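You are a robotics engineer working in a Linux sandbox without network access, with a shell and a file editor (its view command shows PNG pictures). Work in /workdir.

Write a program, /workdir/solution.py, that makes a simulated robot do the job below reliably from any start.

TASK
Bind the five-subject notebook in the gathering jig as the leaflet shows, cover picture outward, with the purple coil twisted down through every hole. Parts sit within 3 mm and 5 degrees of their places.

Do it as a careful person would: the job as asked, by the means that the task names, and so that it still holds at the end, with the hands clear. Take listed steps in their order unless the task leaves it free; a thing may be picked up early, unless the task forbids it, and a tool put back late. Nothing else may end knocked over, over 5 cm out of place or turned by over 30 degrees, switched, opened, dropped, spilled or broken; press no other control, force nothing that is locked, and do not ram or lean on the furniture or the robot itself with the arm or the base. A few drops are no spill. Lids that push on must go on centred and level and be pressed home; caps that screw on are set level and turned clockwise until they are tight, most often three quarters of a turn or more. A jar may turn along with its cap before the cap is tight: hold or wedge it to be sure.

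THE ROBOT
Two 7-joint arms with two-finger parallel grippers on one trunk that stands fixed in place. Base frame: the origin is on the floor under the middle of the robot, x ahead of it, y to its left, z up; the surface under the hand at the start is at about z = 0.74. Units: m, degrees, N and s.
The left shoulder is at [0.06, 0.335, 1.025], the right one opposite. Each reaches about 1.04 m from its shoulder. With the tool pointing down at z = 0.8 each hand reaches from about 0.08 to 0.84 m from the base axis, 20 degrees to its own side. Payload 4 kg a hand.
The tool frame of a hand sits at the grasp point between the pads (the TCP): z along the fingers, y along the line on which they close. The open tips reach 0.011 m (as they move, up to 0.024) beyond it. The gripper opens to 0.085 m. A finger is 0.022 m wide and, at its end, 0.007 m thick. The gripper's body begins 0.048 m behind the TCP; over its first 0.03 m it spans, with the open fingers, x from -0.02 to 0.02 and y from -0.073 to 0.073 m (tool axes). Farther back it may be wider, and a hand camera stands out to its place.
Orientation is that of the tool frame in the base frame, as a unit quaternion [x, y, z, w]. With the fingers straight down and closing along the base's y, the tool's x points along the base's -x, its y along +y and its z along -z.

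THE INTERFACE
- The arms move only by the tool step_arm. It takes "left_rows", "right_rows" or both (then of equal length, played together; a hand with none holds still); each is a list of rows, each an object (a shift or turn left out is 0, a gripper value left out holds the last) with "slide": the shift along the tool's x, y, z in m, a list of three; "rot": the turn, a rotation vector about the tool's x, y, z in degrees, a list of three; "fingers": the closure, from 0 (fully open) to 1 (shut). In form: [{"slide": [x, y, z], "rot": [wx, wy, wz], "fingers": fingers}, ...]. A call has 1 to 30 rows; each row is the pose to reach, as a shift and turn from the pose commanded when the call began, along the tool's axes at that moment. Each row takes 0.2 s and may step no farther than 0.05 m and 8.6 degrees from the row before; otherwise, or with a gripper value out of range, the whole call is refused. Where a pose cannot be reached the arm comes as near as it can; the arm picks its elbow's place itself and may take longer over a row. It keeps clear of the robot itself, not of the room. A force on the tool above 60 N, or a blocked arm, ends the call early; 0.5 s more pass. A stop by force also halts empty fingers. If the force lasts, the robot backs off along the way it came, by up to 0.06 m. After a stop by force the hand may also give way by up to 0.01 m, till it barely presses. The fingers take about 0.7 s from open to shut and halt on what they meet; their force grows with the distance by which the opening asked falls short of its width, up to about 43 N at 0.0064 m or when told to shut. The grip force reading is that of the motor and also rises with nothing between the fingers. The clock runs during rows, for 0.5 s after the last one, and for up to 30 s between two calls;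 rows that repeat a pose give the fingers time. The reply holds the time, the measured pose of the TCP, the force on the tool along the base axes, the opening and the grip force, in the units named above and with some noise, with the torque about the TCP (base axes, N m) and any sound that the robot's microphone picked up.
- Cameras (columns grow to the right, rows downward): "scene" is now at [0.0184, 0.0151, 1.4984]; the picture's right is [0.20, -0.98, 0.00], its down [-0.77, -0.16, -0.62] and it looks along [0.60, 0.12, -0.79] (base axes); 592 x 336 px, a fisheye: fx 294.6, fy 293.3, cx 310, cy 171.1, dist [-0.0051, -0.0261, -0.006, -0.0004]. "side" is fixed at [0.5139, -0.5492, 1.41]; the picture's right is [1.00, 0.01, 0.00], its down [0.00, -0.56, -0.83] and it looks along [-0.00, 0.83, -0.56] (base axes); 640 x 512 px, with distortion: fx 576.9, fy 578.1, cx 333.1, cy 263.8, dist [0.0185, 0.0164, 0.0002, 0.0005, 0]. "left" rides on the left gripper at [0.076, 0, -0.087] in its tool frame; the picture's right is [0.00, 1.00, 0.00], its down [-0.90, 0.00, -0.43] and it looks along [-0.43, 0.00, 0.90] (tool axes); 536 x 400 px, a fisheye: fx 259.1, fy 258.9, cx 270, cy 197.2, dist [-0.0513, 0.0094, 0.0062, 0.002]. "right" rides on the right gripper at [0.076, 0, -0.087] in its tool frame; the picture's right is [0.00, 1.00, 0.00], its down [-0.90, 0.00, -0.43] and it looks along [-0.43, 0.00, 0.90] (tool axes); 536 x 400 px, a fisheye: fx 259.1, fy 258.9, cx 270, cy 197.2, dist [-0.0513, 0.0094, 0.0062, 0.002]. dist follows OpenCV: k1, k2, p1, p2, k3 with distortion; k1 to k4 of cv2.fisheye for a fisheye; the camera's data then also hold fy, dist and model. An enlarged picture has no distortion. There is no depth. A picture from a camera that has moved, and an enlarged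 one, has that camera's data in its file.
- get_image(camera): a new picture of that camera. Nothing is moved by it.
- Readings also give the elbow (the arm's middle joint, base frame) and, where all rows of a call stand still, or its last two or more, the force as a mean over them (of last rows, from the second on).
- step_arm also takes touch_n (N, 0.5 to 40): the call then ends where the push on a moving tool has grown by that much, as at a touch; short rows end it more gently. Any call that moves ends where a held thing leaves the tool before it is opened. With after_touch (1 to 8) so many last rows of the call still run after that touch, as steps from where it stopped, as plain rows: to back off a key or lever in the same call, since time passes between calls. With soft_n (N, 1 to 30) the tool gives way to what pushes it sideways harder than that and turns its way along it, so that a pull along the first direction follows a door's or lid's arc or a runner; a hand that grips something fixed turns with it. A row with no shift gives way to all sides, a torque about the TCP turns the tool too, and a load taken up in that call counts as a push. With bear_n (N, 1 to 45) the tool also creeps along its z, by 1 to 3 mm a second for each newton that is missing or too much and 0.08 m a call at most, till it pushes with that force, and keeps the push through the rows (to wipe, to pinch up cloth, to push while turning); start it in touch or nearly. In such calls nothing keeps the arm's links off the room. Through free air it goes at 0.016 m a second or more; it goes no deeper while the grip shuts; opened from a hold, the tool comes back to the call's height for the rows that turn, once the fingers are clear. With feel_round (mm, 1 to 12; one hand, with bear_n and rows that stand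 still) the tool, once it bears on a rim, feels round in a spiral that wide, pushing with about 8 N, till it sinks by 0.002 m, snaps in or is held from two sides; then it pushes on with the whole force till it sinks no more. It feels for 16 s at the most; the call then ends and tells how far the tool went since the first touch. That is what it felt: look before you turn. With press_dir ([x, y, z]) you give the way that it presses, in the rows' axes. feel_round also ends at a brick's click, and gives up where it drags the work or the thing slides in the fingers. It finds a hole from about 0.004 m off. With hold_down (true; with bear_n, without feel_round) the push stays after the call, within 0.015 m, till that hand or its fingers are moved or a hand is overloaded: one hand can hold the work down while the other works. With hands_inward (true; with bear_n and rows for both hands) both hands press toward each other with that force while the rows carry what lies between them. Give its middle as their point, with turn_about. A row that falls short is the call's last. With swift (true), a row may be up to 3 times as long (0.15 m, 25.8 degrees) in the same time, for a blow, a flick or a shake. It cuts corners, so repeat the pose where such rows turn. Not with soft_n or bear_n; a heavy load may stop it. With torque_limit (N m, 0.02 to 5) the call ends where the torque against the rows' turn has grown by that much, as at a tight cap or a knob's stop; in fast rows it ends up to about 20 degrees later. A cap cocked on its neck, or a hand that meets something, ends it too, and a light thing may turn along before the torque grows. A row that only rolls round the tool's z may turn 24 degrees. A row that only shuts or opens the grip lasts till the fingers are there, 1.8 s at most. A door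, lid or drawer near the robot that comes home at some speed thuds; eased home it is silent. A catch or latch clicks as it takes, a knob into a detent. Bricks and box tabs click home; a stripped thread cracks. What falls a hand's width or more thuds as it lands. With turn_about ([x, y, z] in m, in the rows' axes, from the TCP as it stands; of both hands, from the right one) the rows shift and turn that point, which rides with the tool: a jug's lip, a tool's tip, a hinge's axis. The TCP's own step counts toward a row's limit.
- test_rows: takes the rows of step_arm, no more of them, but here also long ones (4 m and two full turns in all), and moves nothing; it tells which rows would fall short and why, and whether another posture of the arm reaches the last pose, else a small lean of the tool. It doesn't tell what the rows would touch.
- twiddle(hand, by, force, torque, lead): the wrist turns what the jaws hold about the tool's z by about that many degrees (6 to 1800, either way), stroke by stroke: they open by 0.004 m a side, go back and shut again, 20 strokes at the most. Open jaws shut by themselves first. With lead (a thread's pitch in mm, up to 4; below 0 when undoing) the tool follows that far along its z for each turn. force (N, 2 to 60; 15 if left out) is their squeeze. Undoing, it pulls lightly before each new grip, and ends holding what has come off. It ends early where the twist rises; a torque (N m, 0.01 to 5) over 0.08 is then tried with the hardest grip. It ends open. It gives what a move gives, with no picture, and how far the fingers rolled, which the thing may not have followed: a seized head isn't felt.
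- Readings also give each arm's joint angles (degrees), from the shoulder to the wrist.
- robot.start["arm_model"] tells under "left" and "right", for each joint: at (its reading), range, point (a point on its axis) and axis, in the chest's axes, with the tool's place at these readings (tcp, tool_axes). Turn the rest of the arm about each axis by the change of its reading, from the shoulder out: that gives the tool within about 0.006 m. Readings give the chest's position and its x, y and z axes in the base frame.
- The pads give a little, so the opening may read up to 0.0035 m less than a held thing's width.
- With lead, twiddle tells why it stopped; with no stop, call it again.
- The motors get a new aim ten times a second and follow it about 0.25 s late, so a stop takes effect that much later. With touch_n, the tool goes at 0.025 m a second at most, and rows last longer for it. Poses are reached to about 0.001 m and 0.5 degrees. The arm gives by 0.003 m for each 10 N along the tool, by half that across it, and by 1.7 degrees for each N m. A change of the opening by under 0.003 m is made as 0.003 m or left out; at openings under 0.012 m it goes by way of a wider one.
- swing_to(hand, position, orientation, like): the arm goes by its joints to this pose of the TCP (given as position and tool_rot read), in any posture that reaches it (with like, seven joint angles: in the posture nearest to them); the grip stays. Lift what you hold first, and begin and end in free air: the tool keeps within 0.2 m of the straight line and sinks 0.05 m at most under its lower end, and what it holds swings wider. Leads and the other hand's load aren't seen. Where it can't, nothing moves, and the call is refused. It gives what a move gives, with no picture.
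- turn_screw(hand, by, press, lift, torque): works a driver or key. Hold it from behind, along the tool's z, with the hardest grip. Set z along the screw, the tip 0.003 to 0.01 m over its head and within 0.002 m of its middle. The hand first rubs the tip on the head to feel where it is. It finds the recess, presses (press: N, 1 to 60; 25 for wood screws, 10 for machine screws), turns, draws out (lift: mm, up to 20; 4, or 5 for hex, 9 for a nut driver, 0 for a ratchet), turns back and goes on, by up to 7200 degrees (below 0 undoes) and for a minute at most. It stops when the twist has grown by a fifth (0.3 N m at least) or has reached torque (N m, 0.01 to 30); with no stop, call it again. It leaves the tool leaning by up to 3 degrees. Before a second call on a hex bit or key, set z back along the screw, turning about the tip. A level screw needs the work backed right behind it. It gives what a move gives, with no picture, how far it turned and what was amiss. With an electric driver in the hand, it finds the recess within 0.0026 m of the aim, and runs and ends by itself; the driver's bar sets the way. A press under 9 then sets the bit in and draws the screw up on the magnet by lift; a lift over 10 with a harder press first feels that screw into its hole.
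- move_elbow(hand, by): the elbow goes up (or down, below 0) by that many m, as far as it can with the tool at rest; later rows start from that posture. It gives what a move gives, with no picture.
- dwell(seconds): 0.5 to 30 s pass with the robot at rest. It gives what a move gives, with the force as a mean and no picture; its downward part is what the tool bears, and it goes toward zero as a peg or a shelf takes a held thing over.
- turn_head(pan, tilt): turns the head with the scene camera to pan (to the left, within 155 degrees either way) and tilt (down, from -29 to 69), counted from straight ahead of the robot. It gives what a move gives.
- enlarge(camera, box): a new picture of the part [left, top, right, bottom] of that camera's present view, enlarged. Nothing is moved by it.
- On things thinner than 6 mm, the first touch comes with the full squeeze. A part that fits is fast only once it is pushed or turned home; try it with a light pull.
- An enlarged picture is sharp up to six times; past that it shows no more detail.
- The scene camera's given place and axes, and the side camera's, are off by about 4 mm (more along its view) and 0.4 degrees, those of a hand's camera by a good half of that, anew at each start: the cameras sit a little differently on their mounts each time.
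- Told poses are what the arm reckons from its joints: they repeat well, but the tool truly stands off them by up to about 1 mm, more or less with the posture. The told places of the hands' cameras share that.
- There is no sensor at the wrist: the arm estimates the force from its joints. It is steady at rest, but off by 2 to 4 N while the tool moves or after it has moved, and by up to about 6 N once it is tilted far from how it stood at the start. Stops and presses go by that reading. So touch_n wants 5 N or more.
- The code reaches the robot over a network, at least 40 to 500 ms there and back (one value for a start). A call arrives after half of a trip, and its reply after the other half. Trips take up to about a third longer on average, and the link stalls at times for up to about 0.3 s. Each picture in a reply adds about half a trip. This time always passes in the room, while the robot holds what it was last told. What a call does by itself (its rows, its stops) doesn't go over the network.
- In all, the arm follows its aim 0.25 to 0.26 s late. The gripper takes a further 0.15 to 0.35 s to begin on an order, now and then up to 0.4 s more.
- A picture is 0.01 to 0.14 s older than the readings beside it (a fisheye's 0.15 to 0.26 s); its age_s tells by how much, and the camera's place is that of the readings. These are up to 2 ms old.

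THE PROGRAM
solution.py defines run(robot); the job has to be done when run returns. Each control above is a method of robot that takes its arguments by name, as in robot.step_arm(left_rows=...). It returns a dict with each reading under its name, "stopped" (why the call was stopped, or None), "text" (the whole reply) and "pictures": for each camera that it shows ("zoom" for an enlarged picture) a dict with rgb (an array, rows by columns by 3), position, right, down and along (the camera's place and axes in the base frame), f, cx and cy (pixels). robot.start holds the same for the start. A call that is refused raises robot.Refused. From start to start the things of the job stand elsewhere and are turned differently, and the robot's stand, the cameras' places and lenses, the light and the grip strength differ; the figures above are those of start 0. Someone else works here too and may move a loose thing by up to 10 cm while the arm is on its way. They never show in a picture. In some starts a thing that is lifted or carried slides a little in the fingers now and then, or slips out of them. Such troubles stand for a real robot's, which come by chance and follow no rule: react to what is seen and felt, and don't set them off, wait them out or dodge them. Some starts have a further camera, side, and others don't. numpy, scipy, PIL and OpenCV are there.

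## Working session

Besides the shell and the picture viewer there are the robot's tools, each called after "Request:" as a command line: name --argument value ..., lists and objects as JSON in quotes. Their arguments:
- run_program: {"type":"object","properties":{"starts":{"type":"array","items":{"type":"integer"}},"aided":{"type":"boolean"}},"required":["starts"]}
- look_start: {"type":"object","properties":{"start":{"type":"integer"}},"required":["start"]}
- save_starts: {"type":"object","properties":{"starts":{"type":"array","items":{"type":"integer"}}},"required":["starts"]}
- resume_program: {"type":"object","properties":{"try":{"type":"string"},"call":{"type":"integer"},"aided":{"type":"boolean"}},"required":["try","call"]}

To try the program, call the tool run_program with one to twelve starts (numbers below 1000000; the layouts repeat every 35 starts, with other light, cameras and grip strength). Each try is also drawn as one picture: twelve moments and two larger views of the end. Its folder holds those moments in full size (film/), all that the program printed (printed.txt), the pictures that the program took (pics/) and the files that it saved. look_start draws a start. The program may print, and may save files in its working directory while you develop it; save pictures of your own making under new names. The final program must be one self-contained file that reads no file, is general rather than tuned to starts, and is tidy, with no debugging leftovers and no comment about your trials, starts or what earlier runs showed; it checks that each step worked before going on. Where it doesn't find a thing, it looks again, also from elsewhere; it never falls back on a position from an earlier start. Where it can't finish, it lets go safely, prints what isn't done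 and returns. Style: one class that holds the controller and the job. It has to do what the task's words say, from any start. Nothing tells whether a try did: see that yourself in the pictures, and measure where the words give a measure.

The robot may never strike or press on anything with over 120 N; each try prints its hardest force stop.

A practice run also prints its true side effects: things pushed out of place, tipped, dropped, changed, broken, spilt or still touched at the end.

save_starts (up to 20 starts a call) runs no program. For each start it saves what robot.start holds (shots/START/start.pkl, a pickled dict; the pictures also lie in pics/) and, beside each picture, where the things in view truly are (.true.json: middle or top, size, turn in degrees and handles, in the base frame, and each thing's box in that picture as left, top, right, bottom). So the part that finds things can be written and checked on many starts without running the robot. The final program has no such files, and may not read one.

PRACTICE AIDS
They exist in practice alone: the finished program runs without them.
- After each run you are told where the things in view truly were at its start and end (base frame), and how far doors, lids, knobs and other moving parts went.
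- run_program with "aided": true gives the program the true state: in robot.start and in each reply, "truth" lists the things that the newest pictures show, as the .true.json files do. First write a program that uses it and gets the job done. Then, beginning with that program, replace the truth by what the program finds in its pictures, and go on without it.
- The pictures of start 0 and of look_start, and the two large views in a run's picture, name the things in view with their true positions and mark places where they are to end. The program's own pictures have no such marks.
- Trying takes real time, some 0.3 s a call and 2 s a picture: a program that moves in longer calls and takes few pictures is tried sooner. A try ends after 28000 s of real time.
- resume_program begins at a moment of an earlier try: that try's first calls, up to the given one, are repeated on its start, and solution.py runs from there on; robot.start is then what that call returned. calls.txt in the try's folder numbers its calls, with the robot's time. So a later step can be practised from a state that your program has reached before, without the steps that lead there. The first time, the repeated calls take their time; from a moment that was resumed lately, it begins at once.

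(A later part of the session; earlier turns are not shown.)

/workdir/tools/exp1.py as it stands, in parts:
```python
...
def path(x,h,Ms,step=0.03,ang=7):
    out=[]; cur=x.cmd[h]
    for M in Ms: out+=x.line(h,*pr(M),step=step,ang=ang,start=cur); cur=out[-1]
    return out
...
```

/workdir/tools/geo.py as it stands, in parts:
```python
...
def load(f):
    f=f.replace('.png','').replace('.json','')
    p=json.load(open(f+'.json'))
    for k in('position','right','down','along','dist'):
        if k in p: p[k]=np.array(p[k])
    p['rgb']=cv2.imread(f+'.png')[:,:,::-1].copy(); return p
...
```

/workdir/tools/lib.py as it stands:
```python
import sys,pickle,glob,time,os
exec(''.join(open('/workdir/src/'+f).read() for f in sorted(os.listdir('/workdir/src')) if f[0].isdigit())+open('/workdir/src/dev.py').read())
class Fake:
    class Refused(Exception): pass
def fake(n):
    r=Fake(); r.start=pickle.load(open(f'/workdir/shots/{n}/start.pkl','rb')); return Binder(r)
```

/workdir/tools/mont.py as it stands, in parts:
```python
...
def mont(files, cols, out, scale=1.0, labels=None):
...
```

Request:
run_program --starts '[12,13,14,15,16,17,18,19,35,36,37,38]' --aided true

```text
start 12: the program ran to its end; ended at 19 s after 6 calls; force stops 0; side effects: none; picture: runs/024_start12/film.png
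truly, at the start (base frame, m): back board middle [0.599, -0.074, 0.829], turned -106.0 degrees; punched section middle [0.76, 0.318, 0.829], turned -105.0 degrees; punched section middle [0.718, -0.108, 0.829], turned -106.0 degrees; punched section middle [0.641, 0.351, 0.829], turned -105.0 degrees; punched section middle [0.539, -0.057, 0.829], turned -106.0 degrees; punched section middle [0.659, -0.091, 0.829], turned -106.0 degrees; front cover middle [0.701, 0.335, 0.829], turned -105.0 degrees; short binding coil middle [0.568, 0.371, 0.837], turned -105.0 degrees; sample board middle [0.563, -0.228, 0.755], turned -90.0 degrees; sample board middle [0.563, -0.31, 0.755], turned -90.0 degrees; collating rack middle [0.619, -0.08, 0.77], turned -106.0 degrees; drying rack middle [0.641, -0.31, 0.747], turned -90.0 degrees; sample board middle [0.563, -0.392, 0.755], turned -91.0 degrees; sample board middle [0.719, -0.228, 0.755], turned -91.0 degrees; collating rack middle [0.661, 0.346, 0.78], turned -105.0 degrees; sample board middle [0.719, -0.31, 0.755], turned -89.0 degrees
truly, at the end (base frame, m): back board middle [0.599, -0.074, 0.829], turned -106.0 degrees; punched section middle [0.76, 0.318, 0.829], turned -105.0 degrees; punched section middle [0.718, -0.108, 0.829], turned -106.0 degrees; punched section middle [0.641, 0.351, 0.829], turned -105.0 degrees; punched section middle [0.539, -0.057, 0.829], turned -106.0 degrees; punched section middle [0.659, -0.091, 0.829], turned -106.0 degrees; front cover middle [0.701, 0.335, 0.829], turned -105.0 degrees; short binding coil middle [0.568, 0.371, 0.837], turned -105.0 degrees; sample board middle [0.563, -0.31, 0.755], turned -90.0 degrees; sample board middle [0.563, -0.392, 0.755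], turned -91.0 degrees
 l 8.5 [0.2032, 0.3285, 1.0132] F [-1.2, -1.0, -0.5] T [0.09, -0.2, 0.14] w 0.0852 j7 0.1 
[0.0, -22.1, -0.2, 129.1, 0.0, 72.9, 0.1]
 r 16.5 [0.2033, -0.3289, 1.0135] F [1.0, 0.3, 0.1] T [-0.14, 0.01, 0.07] w 0.0852 j7 0.2 
[0.0, -21.9, 0.0, 128.9, 0.1, 73.0, 0.2]
 0.0, 0.06]
right_gripper_width: 0.0852
right_gripper_force: 0.0
right_joint angles: [0.0, -21.8, 0.0, 128.9, 0.1, 73.0, 0.2]
right_elbow: [-0.0959, -0.3349, 1.4149]
chest position: [0.0002, -0.0001, 1.0247]
chest axes: [[1.0, 0.0, 0.0], [0.0, 1.0, 0.0], [0.0, 0.0, 1.0]]
head pan, tilt: [17.0, 50.1] []

start 13: the program ran to its end; ended at 18 s after 6 calls; force stops 0; side effects: none; picture: runs/024_start13/film.png
truly, at the start (base frame, m): back board middle [0.564, 0.053, 0.829], turned -69.0 degrees; punched section middle [0.685, 0.463, 0.829], turned -83.0 degrees; punched section middle [0.68, 0.098, 0.829], turned -69.0 degrees; punched section middle [0.562, 0.448, 0.829], turned -83.0 degrees; punched section middle [0.506, 0.031, 0.829], turned -69.0 degrees; punched section middle [0.622, 0.076, 0.829], turned -69.0 degrees; front cover middle [0.624, 0.455, 0.829], turned -83.0 degrees; short binding coil middle [0.487, 0.439, 0.837], turned -83.0 degrees; collating rack middle [0.583, 0.45, 0.78], turned -83.0 degrees; sample board middle [0.463, -0.128, 0.755], turned -90.0 degrees; sample board middle [0.463, -0.21, 0.755], turned -90.0 degrees; collating rack middle [0.584, 0.061, 0.77], turned -69.0 degrees
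truly, at the end (base frame, m): back board middle [0.564, 0.053, 0.829], turned -69.0 degrees; punched section middle [0.685, 0.463, 0.829], turned -83.0 degrees; punched section middle [0.68, 0.098, 0.829], turned -69.0 degrees; punched section middle [0.562, 0.448, 0.829], turned -83.0 degrees; punched section middle [0.506, 0.031, 0.829], turned -69.0 degrees; punched section middle [0.622, 0.076, 0.829], turned -69.0 degrees; front cover middle [0.624, 0.455, 0.829], turned -83.0 degrees; short binding coil middle [0.487, 0.439, 0.837], turned -83.0 degrees; back cover middle [0.433, -0.42, 0.774], turned 180.0 degrees; cover rest middle [0.433, -0.42, 0.747], turned -90.0 degrees; sample board middle [0.463, -0.292, 0.755], turned -91.0 degrees; sample board middle [0.463, -0.21, 0.755], turned -90.0 degrees; sample board middle [0.463, -0.128, 0.755], turned -90.0 degrees; sample board middle [0.463, -0.548, 0.755], turned -90.0 degrees; drying rack middle [0.541, -0.21, 0.747], turned -90.0 degrees
 l 8.7 [0.2034, 0.3284, 1.0132] F [3.2, 0.5, 0.6] T [-0.09, 0.36, 0.07] w 0.0851 j7 0.0 
[0.1, -21.8, 0.0, 129.0, 0.0, 73.0, 0.0]
 r 16.2 [0.2025, -0.3289, 1.0131] F [0.2, 1.0, -0.9] T [-0.06, 0.06, 0.06] w 0.0851 j7 0.6 
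[-0.8, -22.2, -0.2, 129.2, -0.3, 72.8, 0.6]
06, 0.06]
right_gripper_width: 0.0851
right_gripper_force: 0.2
right_joint angles: [-0.8, -22.2, -0.2, 129.2, -0.3, 72.8, 0.6]
right_elbow: [-0.099, -0.3331, 1.4139]
chest position: [0.0002, -0.0001, 1.0248]
chest axes: [[1.0, 0.0, 0.0], [0.0, 1.0, 0.0], [0.0, 0.0, 1.0]]
head pan, tilt: [16.9, 50.0] []

start 14: the program ran to its end; ended at 19 s after 6 calls; force stops 0; side effects: none; picture: runs/024_start14/film.png
truly, at the start (base frame, m): back board middle [0.58, -0.034, 0.829], turned -102.0 degrees; punched section middle [0.647, 0.452, 0.829], turned -68.0 degrees; punched section middle [0.701, -0.059, 0.829], turned -102.0 degrees; punched section middle [0.532, 0.406, 0.829], turned -68.0 degrees; punched section middle [0.519, -0.021, 0.829], turned -102.0 degrees; punched section middle [0.64, -0.046, 0.829], turned -102.0 degrees; front cover middle [0.59, 0.429, 0.829], turned -68.0 degrees; short binding coil middle [0.462, 0.377, 0.837], turned -68.0 degrees; sample board middle [0.463, -0.178, 0.755], turned -90.0 degrees; sample board middle [0.463, -0.26, 0.755], turned -90.0 degrees; collating rack middle [0.6, -0.038, 0.77], turned -102.0 degrees; sample board middle [0.619, -0.178, 0.755], turned -91.0 degrees; collating rack middle [0.552, 0.414, 0.78], turned -68.0 degrees; drying rack middle [0.541, -0.26, 0.747], turned -90.0 degrees; sample board middle [0.619, -0.26, 0.755], turned -89.0 degrees; sample board middle [0.463, -0.342, 0.755], turned -91.0 degrees
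truly, at the end (base frame, m): back board middle [0.58, -0.034, 0.829], turned -102.0 degrees; punched section middle [0.647, 0.452, 0.829], turned -68.0 degrees; punched section middle [0.701, -0.059, 0.829], turned -102.0 degrees; punched section middle [0.532, 0.406, 0.829], turned -68.0 degrees; punched section middle [0.519, -0.021, 0.829], turned -102.0 degrees; punched section middle [0.64, -0.046, 0.829], turned -102.0 degrees; front cover middle [0.59, 0.429, 0.829], turned -68.0 degrees; short binding coil middle [0.462, 0.377, 0.837], turned -68.0 degrees; sample board middle [0.463, -0.342, 0.755], turned -91.0 degrees; sample board middle [0.463, -0.26, 0.755], turned -90.0 degrees; back cover middle [0.433, -0.47, 0.774], turned 180.0 degrees; cover rest middle [0.433, -0.47, 0.747], turned -90.0 degrees; sample board middle [0.463, -0.178, 0.755], turned -90.0 degrees; drying rack middle [0.541, -0.26, 0.747], turned -90.0 degrees; collating rack middle [0.552, 0.414, 0.78], turned -68.0 degrees
 l 9.0 [0.203, 0.3288, 1.0132] F [-0.1, 2.4, -0.2] T [-0.23, -0.01, 0.18] w 0.0851 j7 0.1 
[-0.1, -21.9, 0.1, 129.0, -0.1, 73.0, 0.1]
 r 16.9 [0.2032, -0.3282, 1.0138] F [-2.1, -0.8, 0.3] T [0.1, -0.41, -0.01] w 0.0851 j7 0.4 
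[-1.0, -21.9, -0.7, 128.9, -0.3, 73.1, 0.4]
.08, -0.4, 0.0]
right_gripper_width: 0.0851
right_gripper_force: 0.0
right_joint angles: [-1.0, -21.8, -0.7, 128.9, -0.2, 73.1, 0.4]
right_elbow: [-0.0969, -0.3328, 1.415]
chest position: [-0.0, 0.0, 1.0249]
chest axes: [[1.0, 0.0, 0.0], [0.0, 1.0, 0.0], [0.0, 0.0, 1.0]]
head pan, tilt: [17.1, 50.0] []

start 15: the program ran to its end; ended at 19 s after 6 calls; force stops 0; side effects: none; picture: runs/024_start15/film.png
truly, at the start (base frame, m): back board middle [0.565, -0.031, 0.829], turned -71.0 degrees; punched section middle [0.667, 0.408, 0.829], turned -75.0 degrees; punched section middle [0.681, 0.01, 0.829], turned -71.0 degrees; punched section middle [0.547, 0.377, 0.829], turned -75.0 degrees; punched section middle [0.506, -0.052, 0.829], turned -71.0 degrees; punched section middle [0.623, -0.011, 0.829], turned -71.0 degrees; front cover middle [0.608, 0.392, 0.829], turned -75.0 degrees; short binding coil middle [0.474, 0.357, 0.837], turned -76.0 degrees; sample board middle [0.463, -0.178, 0.755], turned -90.0 degrees; sample board middle [0.463, -0.26, 0.755], turned -90.0 degrees; drying rack middle [0.541, -0.26, 0.747], turned -90.0 degrees; sample board middle [0.619, -0.178, 0.755], turned -91.0 degrees; collating rack middle [0.585, -0.024, 0.77], turned -71.0 degrees; sample board middle [0.463, -0.342, 0.755], turned -91.0 degrees; sample board middle [0.619, -0.26, 0.755], turned -89.0 degrees; collating rack middle [0.568, 0.382, 0.78], turned -75.0 degrees
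truly, at the end (base frame, m): back board middle [0.565, -0.031, 0.829], turned -71.0 degrees; punched section middle [0.667, 0.408, 0.829], turned -75.0 degrees; punched section middle [0.681, 0.01, 0.829], turned -71.0 degrees; punched section middle [0.547, 0.377, 0.829], turned -75.0 degrees; punched section middle [0.506, -0.052, 0.829], turned -71.0 degrees; punched section middle [0.623, -0.011, 0.829], turned -71.0 degrees; front cover middle [0.608, 0.392, 0.829], turned -75.0 degrees; short binding coil middle [0.474, 0.357, 0.837], turned -76.0 degrees; sample board middle [0.463, -0.342, 0.755], turned -91.0 degrees; sample board middle [0.463, -0.26, 0.755], turned -90.0 degrees; back cover middle [0.433, -0.47, 0.774], turned 180.0 degrees; cover rest middle [0.433, -0.47, 0.747], turned -90.0 degrees; sample board middle [0.463, -0.178, 0.755], turned -90.0 degrees; drying rack middle [0.541, -0.26, 0.747], turned -90.0 degrees
 l 8.6 [0.203, 0.3287, 1.0137] F [-0.2, -0.6, 0.0] T [0.31, -0.05, -0.05] w 0.0851 j7 0.0 
[-0.2, -21.8, -0.3, 128.9, 0.0, 73.1, 0.0]
 r 16.7 [0.2027, -0.3289, 1.0137] F [2.8, 0.5, 1.2] T [0.12, 0.46, 0.3] w 0.0851 j7 0.6 
[-1.2, -22.2, -0.8, 129.1, -0.2, 72.9, 0.6]
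, 0.29]
right_gripper_width: 0.0851
right_gripper_force: 0.0
right_joint angles: [-1.2, -22.2, -0.8, 129.1, -0.2, 72.9, 0.6]
right_elbow: [-0.0991, -0.3318, 1.4139]
chest position: [-0.0001, -0.0002, 1.0249]
chest axes: [[1.0, 0.0, 0.0], [0.0, 1.0, 0.0], [0.0, 0.0, 1.0]]
head pan, tilt: [17.0, 50.1] []

start 16: the program ran to its end; ended at 18 s after 6 calls; force stops 0; side effects: none; picture: runs/024_start16/film.png
truly, at the start (base frame, m): back board middle [0.534, -0.007, 0.829], turned -87.0 degrees; punched section middle [0.689, 0.468, 0.829], turned -78.0 degrees; punched section middle [0.658, -0.001, 0.829], turned -87.0 degrees; punched section middle [0.568, 0.442, 0.829], turned -78.0 degrees; punched section middle [0.472, -0.009, 0.829], turned -87.0 degrees; punched section middle [0.596, -0.004, 0.829], turned -87.0 degrees; front cover middle [0.629, 0.455, 0.829], turned -78.0 degrees; short binding coil middle [0.494, 0.426, 0.837], turned -78.0 degrees; collating rack middle [0.589, 0.446, 0.78], turned -78.0 degrees; sample board middle [0.463, -0.128, 0.755], turned -90.0 degrees; collating rack middle [0.555, -0.006, 0.77], turned -87.0 degrees; sample board middle [0.463, -0.21, 0.755], turned -90.0 degrees
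truly, at the end (base frame, m): back board middle [0.534, -0.007, 0.829], turned -87.0 degrees; punched section middle [0.689, 0.468, 0.829], turned -78.0 degrees; punched section middle [0.658, -0.001, 0.829], turned -87.0 degrees; punched section middle [0.568, 0.442, 0.829], turned -78.0 degrees; punched section middle [0.472, -0.009, 0.829], turned -87.0 degrees; punched section middle [0.596, -0.004, 0.829], turned -87.0 degrees; front cover middle [0.629, 0.455, 0.829], turned -78.0 degrees; short binding coil middle [0.494, 0.426, 0.837], turned -78.0 degrees; back cover middle [0.433, -0.42, 0.774], turned 180.0 degrees; cover rest middle [0.433, -0.42, 0.747], turned -90.0 degrees; sample board middle [0.463, -0.292, 0.755], turned -91.0 degrees; sample board middle [0.463, -0.21, 0.755], turned -90.0 degrees; sample board middle [0.463, -0.128, 0.755], turned -90.0 degrees; sample board middle [0.463, -0.548, 0.755], turned -90.0 degrees; drying rack middle [0.541, -0.21, 0.747], turned -90.0 degrees
 l 8.4 [0.2028, 0.3281, 1.0131] F [0.6, -1.3, 0.1] T [0.24, 0.08, -0.01] w 0.0853 j7 -0.6 
[0.7, -22.1, 0.4, 129.1, 0.1, 72.9, -0.6]
 r 16.1 [0.203, -0.3284, 1.0134] F [0.2, -0.1, -0.1] T [0.04, 0.1, -0.03] w 0.0853 j7 0.6 
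[-1.2, -22.0, -0.7, 129.0, -0.3, 73.0, 0.6]
.09, -0.05]
right_gripper_width: 0.0853
right_gripper_force: 0.1
right_joint angles: [-1.2, -22.0, -0.7, 129.0, -0.3, 73.0, 0.7]
right_elbow: [-0.098, -0.332, 1.415]
chest position: [0.0001, -0.0003, 1.0247]
chest axes: [[1.0, 0.0, 0.0], [0.0, 1.0, 0.0], [0.0, 0.0, 1.0]]
head pan, tilt: [17.0, 49.9] []

start 17: the program ran to its end; ended at 19 s after 6 calls; force stops 0; side effects: none; picture: runs/024_start17/film.png
truly, at the start (base frame, m): back board middle [0.595, 0.027, 0.829], turned -101.0 degrees; punched section middle [0.712, 0.404, 0.829], turned -100.0 degrees; punched section middle [0.716, 0.003, 0.829], turned -101.0 degrees; punched section middle [0.59, 0.426, 0.829], turned -100.0 degrees; punched section middle [0.533, 0.039, 0.829], turned -101.0 degrees; punched section middle [0.655, 0.015, 0.829], turned -101.0 degrees; front cover middle [0.652, 0.415, 0.829], turned -100.0 degrees; short binding coil middle [0.515, 0.439, 0.837], turned -100.0 degrees; sample board middle [0.563, -0.598, 0.755], turned -90.0 degrees; back cover middle [0.533, -0.47, 0.774], turned 180.0 degrees; cover rest middle [0.533, -0.47, 0.747], turned -90.0 degrees; drying rack middle [0.641, -0.68, 0.747], turned -90.0 degrees; title cover middle [0.719, -0.598, 0.755], turned -90.0 degrees; sample board middle [0.563, -0.342, 0.755], turned -91.0 degrees; sample board middle [0.563, -0.26, 0.755], turned -90.0 degrees; sample board middle [0.719, -0.342, 0.755], turned -91.0 degrees
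truly, at the end (base frame, m): back board middle [0.595, 0.027, 0.829], turned -101.0 degrees; punched section middle [0.712, 0.404, 0.829], turned -100.0 degrees; punched section middle [0.716, 0.003, 0.829], turned -101.0 degrees; punched section middle [0.59, 0.426, 0.829], turned -100.0 degrees; punched section middle [0.533, 0.039, 0.829], turned -101.0 degrees; punched section middle [0.655, 0.015, 0.829], turned -101.0 degrees; front cover middle [0.652, 0.415, 0.829], turned -100.0 degrees; short binding coil middle [0.515, 0.439, 0.837], turned -100.0 degrees; back cover middle [0.533, -0.47, 0.774], turned 180.0 degrees; sample board middle [0.563, -0.342, 0.755], turned -91.0 degrees; cover rest middle [0.533, -0.47, 0.747], turned -90.0 degrees; sample board middle [0.563, -0.26, 0.755], turned -90.0 degrees
 l 9.2 [0.2027, 0.3288, 1.0134] F [1.1, -0.2, 0.5] T [-0.04, 0.3, 0.06] w 0.0853 j7 0.9 
[-1.5, -22.0, -0.9, 129.0, -0.3, 73.0, 0.9]
 r 16.9 [0.2031, -0.3289, 1.0137] F [-1.3, -0.5, 0.3] T [0.01, -0.24, -0.11] w 0.0853 j7 -0.4 
[0.5, -22.1, 0.4, 129.0, 0.1, 73.0, -0.4]
, -0.24, -0.11]
right_gripper_width: 0.0853
right_gripper_force: 0.0
right_joint angles: [0.5, -22.0, 0.4, 129.0, 0.1, 73.0, -0.4]
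right_elbow: [-0.0979, -0.3371, 1.4151]
chest position: [-0.0, -0.0, 1.0248]
chest axes: [[1.0, 0.0, 0.0], [0.0, 1.0, 0.0], [0.0, 0.0, 1.0]]
head pan, tilt: [17.0, 50.0] []

start 18: the program ran to its end; ended at 19 s after 6 calls; force stops 0; side effects: none; picture: runs/024_start18/film.png
truly, at the start (base frame, m): back board middle [0.656, -0.047, 0.829], turned -80.0 degrees; punched section middle [0.715, 0.402, 0.829], turned -81.0 degrees; punched section middle [0.778, -0.027, 0.829], turned -80.0 degrees; punched section middle [0.593, 0.382, 0.829], turned -81.0 degrees; punched section middle [0.594, -0.058, 0.829], turned -80.0 degrees; punched section middle [0.717, -0.037, 0.829], turned -80.0 degrees; front cover middle [0.654, 0.392, 0.829], turned -81.0 degrees; short binding coil middle [0.518, 0.37, 0.837], turned -81.0 degrees
truly, at the end (base frame, m): back board middle [0.656, -0.047, 0.829], turned -80.0 degrees; punched section middle [0.715, 0.402, 0.829], turned -81.0 degrees; punched section middle [0.778, -0.027, 0.829], turned -80.0 degrees; punched section middle [0.593, 0.382, 0.829], turned -81.0 degrees; punched section middle [0.594, -0.058, 0.829], turned -80.0 degrees; punched section middle [0.717, -0.037, 0.829], turned -80.0 degrees; front cover middle [0.654, 0.392, 0.829], turned -81.0 degrees; short binding coil middle [0.518, 0.37, 0.837], turned -81.0 degrees; sample board middle [0.563, -0.31, 0.755], turned -90.0 degrees; sample board middle [0.563, -0.392, 0.755], turned -91.0 degrees
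 l 8.2 [0.2032, 0.3286, 1.0134] F [-1.3, 0.9, -0.3] T [-0.07, -0.21, 0.11] w 0.0851 j7 0.1 
[-0.4, -21.8, -0.5, 128.9, 0.0, 73.0, 0.1]
 r 16.2 [0.2027, -0.3294, 1.0133] F [-0.7, -0.5, 0.7] T [0.39, 0.05, 0.07] w 0.0851 j7 0.7 
[-0.4, -22.2, 0.0, 129.1, -0.1, 72.9, 0.7]
.04, 0.07]
right_gripper_width: 0.0851
right_gripper_force: 0.1
right_joint angles: [-0.3, -22.2, 0.0, 129.1, -0.1, 72.9, 0.7]
right_elbow: [-0.0988, -0.334, 1.414]
chest position: [-0.0001, -0.0001, 1.0249]
chest axes: [[1.0, 0.0, 0.0], [0.0, 1.0, 0.0], [0.0, 0.0, 1.0]]
head pan, tilt: [17.0, 49.9] []

start 19: the program ran to its end; ended at 19 s after 6 calls; force stops 0; side effects: none; picture: runs/024_start19/film.png
truly, at the start (base frame, m): back board middle [0.627, -0.059, 0.829], turned -75.0 degrees; punched section middle [0.752, 0.383, 0.829], turned -85.0 degrees; punched section middle [0.747, -0.028, 0.829], turned -75.0 degrees; punched section middle [0.629, 0.372, 0.829], turned -85.0 degrees; punched section middle [0.567, -0.075, 0.829], turned -75.0 degrees; punched section middle [0.687, -0.044, 0.829], turned -75.0 degrees; front cover middle [0.691, 0.377, 0.829], turned -85.0 degrees; short binding coil middle [0.553, 0.366, 0.837], turned -85.0 degrees; sample board middle [0.513, -0.228, 0.755], turned -90.0 degrees; sample board middle [0.513, -0.31, 0.755], turned -90.0 degrees; collating rack middle [0.65, 0.374, 0.78], turned -85.0 degrees; collating rack middle [0.647, -0.054, 0.77], turned -75.0 degrees; drying rack middle [0.591, -0.31, 0.747], turned -90.0 degrees; sample board middle [0.669, -0.228, 0.755], turned -91.0 degrees; sample board middle [0.513, -0.392, 0.755], turned -91.0 degrees; sample board middle [0.669, -0.31, 0.755], turned -89.0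 degrees
truly, at the end (base frame, m): back board middle [0.627, -0.059, 0.829], turned -75.0 degrees; punched section middle [0.752, 0.383, 0.829], turned -85.0 degrees; punched section middle [0.747, -0.028, 0.829], turned -75.0 degrees; punched section middle [0.629, 0.372, 0.829], turned -85.0 degrees; punched section middle [0.567, -0.075, 0.829], turned -75.0 degrees; punched section middle [0.687, -0.044, 0.829], turned -75.0 degrees; front cover middle [0.691, 0.377, 0.829], turned -85.0 degrees; short binding coil middle [0.553, 0.366, 0.837], turned -85.0 degrees; sample board middle [0.513, -0.31, 0.755], turned -90.0 degrees; sample board middle [0.513, -0.392, 0.755], turned -91.0 degrees; sample board middle [0.513, -0.228, 0.755], turned -90.0 degrees; back cover middle [0.483, -0.52, 0.774], turned 180.0 degrees; cover rest middle [0.483, -0.52, 0.747], turned -90.0 degrees
 l 9.2 [0.2033, 0.3285, 1.0136] F [0.8, 1.0, -0.5] T [-0.1, 0.08, -0.08] w 0.0853 j7 0.6 
[-0.4, -22.0, 0.0, 129.0, -0.2, 72.9, 0.6]
 r 17.2 [0.2028, -0.3286, 1.0139] F [-1.1, -0.4, 1.3] T [0.15, -0.05, 0.09] w 0.0853 j7 0.1 
[-0.7, -21.9, -0.5, 128.9, -0.1, 73.2, 0.1]
16, -0.03, 0.1]
right_gripper_width: 0.0853
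right_gripper_force: 0.0
right_joint angles: [-0.6, -21.9, -0.5, 128.9, -0.1, 73.2, 0.1]
right_elbow: [-0.097, -0.334, 1.415]
chest position: [0.0001, 0.0, 1.0249]
chest axes: [[1.0, 0.0, 0.0], [0.0, 1.0, 0.0], [0.0, 0.0, 1.0]]
head pan, tilt: [17.1, 49.9] []

start 35: the program ran to its end; ended at 18 s after 6 calls; force stops 0; side effects: none; picture: runs/024_start35/film.png
truly, at the start (base frame, m): back board middle [0.539, -0.028, 0.829], turned -98.0 degrees; punched section middle [0.708, 0.351, 0.829], turned -95.0 degrees; punched section middle [0.662, -0.044, 0.829], turned -98.0 degrees; punched section middle [0.585, 0.362, 0.829], turned -95.0 degrees; punched section middle [0.477, -0.02, 0.829], turned -98.0 degrees; punched section middle [0.6, -0.036, 0.829], turned -98.0 degrees; front cover middle [0.647, 0.356, 0.829], turned -95.0 degrees; short binding coil middle [0.509, 0.369, 0.837], turned -95.0 degrees; sample board middle [0.513, -0.228, 0.755], turned -90.0 degrees; collating rack middle [0.56, -0.031, 0.77], turned -98.0 degrees; sample board middle [0.513, -0.31, 0.755], turned -90.0 degrees; sample board middle [0.669, -0.228, 0.755], turned -91.0 degrees; drying rack middle [0.591, -0.31, 0.747], turned -90.0 degrees; sample board middle [0.513, -0.392, 0.755], turned -91.0 degrees; sample board middle [0.669, -0.31, 0.755], turned -89.0 degrees; collating rack middle [0.606, 0.36, 0.78], turned -95.0 degrees
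truly, at the end (base frame, m): back board middle [0.539, -0.028, 0.829], turned -98.0 degrees; punched section middle [0.708, 0.351, 0.829], turned -95.0 degrees; punched section middle [0.662, -0.044, 0.829], turned -98.0 degrees; punched section middle [0.585, 0.362, 0.829], turned -95.0 degrees; punched section middle [0.477, -0.02, 0.829], turned -98.0 degrees; punched section middle [0.6, -0.036, 0.829], turned -98.0 degrees; front cover middle [0.647, 0.356, 0.829], turned -95.0 degrees; short binding coil middle [0.509, 0.369, 0.837], turned -95.0 degrees; sample board middle [0.513, -0.31, 0.755], turned -90.0 degrees; sample board middle [0.513, -0.392, 0.755], turned -91.0 degrees; sample board middle [0.513, -0.228, 0.755], turned -90.0 degrees; back cover middle [0.483, -0.52, 0.774], turned 180.0 degrees; cover rest middle [0.483, -0.52, 0.747], turned -90.0 degrees
 l 8.6 [0.2031, 0.3284, 1.0137] F [1.5, 0.2, 1.8] T [-0.03, 0.36, -0.14] w 0.0852 j7 0.2 
[-0.4, -22.0, -0.4, 129.0, -0.1, 73.0, 0.2]
 r 16.5 [0.2026, -0.3287, 1.0138] F [-0.3, 1.5, -0.9] T [-0.18, -0.08, 0.12] w 0.0852 j7 0.4 
[-1.3, -22.1, -1.0, 129.0, -0.2, 73.1, 0.4]
17, -0.08, 0.12]
right_gripper_width: 0.0852
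right_gripper_force: 0.1
right_joint angles: [-1.2, -22.1, -1.0, 129.0, -0.2, 73.1, 0.4]
right_elbow: [-0.0979, -0.332, 1.415]
chest position: [-0.0, 0.0, 1.0246]
chest axes: [[1.0, 0.0, 0.0], [0.0, 1.0, 0.0], [0.0, 0.0, 1.0]]
head pan, tilt: [17.1, 50.0] []

start 36: the program ran to its end; ended at 19 s after 6 calls; force stops 0; side effects: none; picture: runs/024_start36/film.png
truly, at the start (base frame, m): back board middle [0.597, 0.011, 0.829], turned -106.0 degrees; punched section middle [0.722, 0.453, 0.829], turned -59.0 degrees; punched section middle [0.716, -0.023, 0.829], turned -106.0 degrees; punched section middle [0.616, 0.39, 0.829], turned -59.0 degrees; punched section middle [0.537, 0.028, 0.829], turned -106.0 degrees; punched section middle [0.656, -0.006, 0.829], turned -106.0 degrees; front cover middle [0.669, 0.422, 0.829], turned -59.0 degrees; short binding coil middle [0.551, 0.351, 0.837], turned -59.0 degrees; sample board middle [0.563, -0.178, 0.755], turned -90.0 degrees; collating rack middle [0.634, 0.401, 0.78], turned -59.0 degrees; sample board middle [0.563, -0.26, 0.755], turned -90.0 degrees; collating rack middle [0.617, 0.005, 0.77], turned -106.0 degrees; sample board middle [0.563, -0.342, 0.755], turned -91.0 degrees; drying rack middle [0.641, -0.26, 0.747], turned -90.0 degrees; sample board middle [0.719, -0.178, 0.755], turned -91.0 degrees; sample board middle [0.719, -0.26, 0.755], turned -89.0 degrees
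truly, at the end (base frame, m): back board middle [0.597, 0.011, 0.829], turned -106.0 degrees; punched section middle [0.722, 0.453, 0.829], turned -59.0 degrees; punched section middle [0.716, -0.023, 0.829], turned -106.0 degrees; punched section middle [0.616, 0.39, 0.829], turned -59.0 degrees; punched section middle [0.537, 0.028, 0.829], turned -106.0 degrees; punched section middle [0.656, -0.006, 0.829], turned -106.0 degrees; front cover middle [0.669, 0.422, 0.829], turned -59.0 degrees; short binding coil middle [0.551, 0.351, 0.837], turned -59.0 degrees; back cover middle [0.533, -0.47, 0.774], turned 180.0 degrees; sample board middle [0.563, -0.342, 0.755], turned -91.0 degrees; cover rest middle [0.533, -0.47, 0.747], turned -90.0 degrees; sample board middle [0.563, -0.26, 0.755], turned -90.0 degrees
 l 8.6 [0.2026, 0.328, 1.0136] F [3.3, 0.1, -0.4] T [0.11, 0.41, 0.15] w 0.0852 j7 -0.1 
[0.9, -22.2, 0.7, 129.1, 0.1, 73.0, -0.1]
 r 16.7 [0.203, -0.328, 1.0136] F [0.8, 1.3, 1.4] T [-0.13, 0.19, 0.05] w 0.0852 j7 0.1 
[-0.7, -22.0, -0.9, 128.9, 0.0, 73.1, 0.1]
, 0.12, 0.02]
right_gripper_width: 0.0852
right_gripper_force: 0.1
right_joint angles: [-0.8, -21.9, -0.3, 128.9, -0.1, 73.1, 0.5]
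right_elbow: [-0.097, -0.333, 1.4149]
chest position: [0.0, -0.0001, 1.0248]
chest axes: [[1.0, 0.0, 0.0], [0.0, 1.0, 0.0], [0.0, 0.0, 1.0]]
head pan, tilt: [17.0, 50.0] []

start 37: the program ran to its end; ended at 18 s after 6 calls; force stops 0; side effects: none; picture: runs/024_start37/film.png
truly, at the start (base frame, m): back board middle [0.661, -0.08, 0.829], turned -105.0 degrees; punched section middle [0.713, 0.353, 0.829], turned -96.0 degrees; punched section middle [0.78, -0.111, 0.829], turned -105.0 degrees; punched section middle [0.59, 0.366, 0.829], turned -96.0 degrees; punched section middle [0.6, -0.064, 0.829], turned -105.0 degrees; punched section middle [0.72, -0.095, 0.829], turned -105.0 degrees; front cover middle [0.652, 0.359, 0.829], turned -96.0 degrees; short binding coil middle [0.514, 0.374, 0.837], turned -96.0 degrees; sample board middle [0.563, -0.228, 0.755], turned -90.0 degrees; sample board middle [0.563, -0.31, 0.755], turned -90.0 degrees; collating rack middle [0.681, -0.085, 0.77], turned -105.0 degrees; collating rack middle [0.611, 0.363, 0.78], turned -96.0 degrees; drying rack middle [0.641, -0.31, 0.747], turned -90.0 degrees; sample board middle [0.563, -0.392, 0.755], turned -91.0 degrees; sample board middle [0.719, -0.228, 0.755], turned -91.0 degrees
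truly, at the end (base frame, m): back board middle [0.661, -0.08, 0.829], turned -105.0 degrees; punched section middle [0.713, 0.353, 0.829], turned -96.0 degrees; punched section middle [0.78, -0.111, 0.829], turned -105.0 degrees; punched section middle [0.59, 0.366, 0.829], turned -96.0 degrees; punched section middle [0.6, -0.064, 0.829], turned -105.0 degrees; punched section middle [0.72, -0.095, 0.829], turned -105.0 degrees; front cover middle [0.652, 0.359, 0.829], turned -96.0 degrees; short binding coil middle [0.514, 0.374, 0.837], turned -96.0 degrees; sample board middle [0.563, -0.31, 0.755], turned -90.0 degrees; sample board middle [0.563, -0.392, 0.755], turned -91.0 degrees
 l 8.7 [0.2028, 0.3287, 1.0132] F [-0.6, -2.5, 1.7] T [0.37, 0.03, -0.05] w 0.0851 j7 0.0 
[-0.5, -22.0, -0.6, 129.1, 0.0, 73.0, 0.0]
 r 16.7 [0.2029, -0.3289, 1.0136] F [0.1, 0.5, 0.3] T [-0.15, -0.02, -0.07] w 0.0851 j7 0.2 
[-0.5, -21.9, -0.3, 128.9, -0.1, 73.0, 0.2]
0.02, -0.07]
right_gripper_width: 0.0851
right_gripper_force: 0.0
right_joint angles: [-0.5, -21.9, -0.3, 128.9, -0.1, 73.0, 0.2]
right_elbow: [-0.097, -0.3339, 1.4149]
chest position: [0.0, -0.0001, 1.0248]
chest axes: [[1.0, 0.0, 0.0], [0.0, 1.0, 0.0], [0.0, 0.0, 1.0]]
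head pan, tilt: [17.1, 49.9] []

start 38: the program ran to its end; ended at 18 s after 6 calls; force stops 0; side effects: none; picture: runs/024_start38/film.png
truly, at the start (base frame, m): back board middle [0.607, -0.021, 0.829], turned -90.0 degrees; punched section middle [0.688, 0.379, 0.829], turned -95.0 degrees; punched section middle [0.731, -0.022, 0.829], turned -90.0 degrees; punched section middle [0.564, 0.389, 0.829], turned -95.0 degrees; punched section middle [0.545, -0.021, 0.829], turned -90.0 degrees; punched section middle [0.669, -0.022, 0.829], turned -90.0 degrees; front cover middle [0.626, 0.384, 0.829], turned -95.0 degrees; short binding coil middle [0.489, 0.395, 0.837], turned -95.0 degrees; sample board middle [0.513, -0.178, 0.755], turned -90.0 degrees; collating rack middle [0.628, -0.022, 0.77], turned -90.0 degrees; sample board middle [0.513, -0.26, 0.755], turned -90.0 degrees; sample board middle [0.669, -0.178, 0.755], turned -91.0 degrees; drying rack middle [0.591, -0.26, 0.747], turned -90.0 degrees; sample board middle [0.513, -0.342, 0.755], turned -91.0 degrees; sample board middle [0.669, -0.26, 0.755], turned -89.0 degrees
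truly, at the end (base frame, m): back board middle [0.607, -0.021, 0.829], turned -90.0 degrees; punched section middle [0.688, 0.379, 0.829], turned -95.0 degrees; punched section middle [0.731, -0.022, 0.829], turned -90.0 degrees; punched section middle [0.564, 0.389, 0.829], turned -95.0 degrees; punched section middle [0.545, -0.021, 0.829], turned -90.0 degrees; punched section middle [0.669, -0.022, 0.829], turned -90.0 degrees; front cover middle [0.626, 0.384, 0.829], turned -95.0 degrees; short binding coil middle [0.489, 0.395, 0.837], turned -95.0 degrees; sample board middle [0.513, -0.342, 0.755], turned -91.0 degrees; back cover middle [0.483, -0.47, 0.774], turned 180.0 degrees; sample board middle [0.513, -0.26, 0.755], turned -90.0 degrees; cover rest middle [0.483, -0.47, 0.747], turned -90.0 degrees; sample board middle [0.513, -0.178, 0.755], turned -90.0 degrees
 l 8.6 [0.2026, 0.3284, 1.0139] F [0.3, -0.6, 1.4] T [0.25, 0.08, -0.05] w 0.0853 j7 -0.3 
[-0.1, -22.0, -0.4, 129.0, 0.1, 73.1, -0.3]
 r 16.5 [0.2031, -0.3287, 1.0139] F [-0.3, -0.4, -0.1] T [0.19, 0.05, 0.04] w 0.0853 j7 0.1 
[-0.4, -21.9, -0.5, 128.8, 0.1, 73.2, 0.1]
 0.07, 0.03]
right_gripper_width: 0.0853
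right_gripper_force: 0.1
right_joint angles: [-0.4, -21.8, -0.5, 128.8, 0.1, 73.2, 0.1]
right_elbow: [-0.0971, -0.3339, 1.4149]
chest position: [-0.0001, 0.0, 1.0248]
chest axes: [[1.0, 0.0, 0.0], [0.0, 1.0, 0.0], [0.0, 0.0, 1.0]]
head pan, tilt: [17.0, 50.0] []
```

```bash
cd /workdir; cat > tools/h2.py <<'EOF'
exec(open('/workdir/tools/lib.py').read()); sys.path.insert(0,'tools'); from mont import mont
fs=sorted(glob.glob('runs/02[34]_start*/d.pkl'),key=lambda f:int(f.split('start')[1].split('/')[0]))
D=[pickle.load(open(f,'rb')) for f in fs]
print(D[0][1]['rgb'].shape,D[0][1]['f'])
mont([d[1]['rgb'][110:440,:,::-1].copy() for d in D],4,'v/a.png',.75,[f.split('start')[1][:2] for f in fs])
mont([d[2]['rgb'][120:480,:,::-1].copy() for d in D[1::2]],4,'v/b.png',.75,[f.split('start')[1][:2] for f in fs[1::2]])
EOF
python3 tools/h2.py
```

```text
(592, 592, 3) 579.6
```

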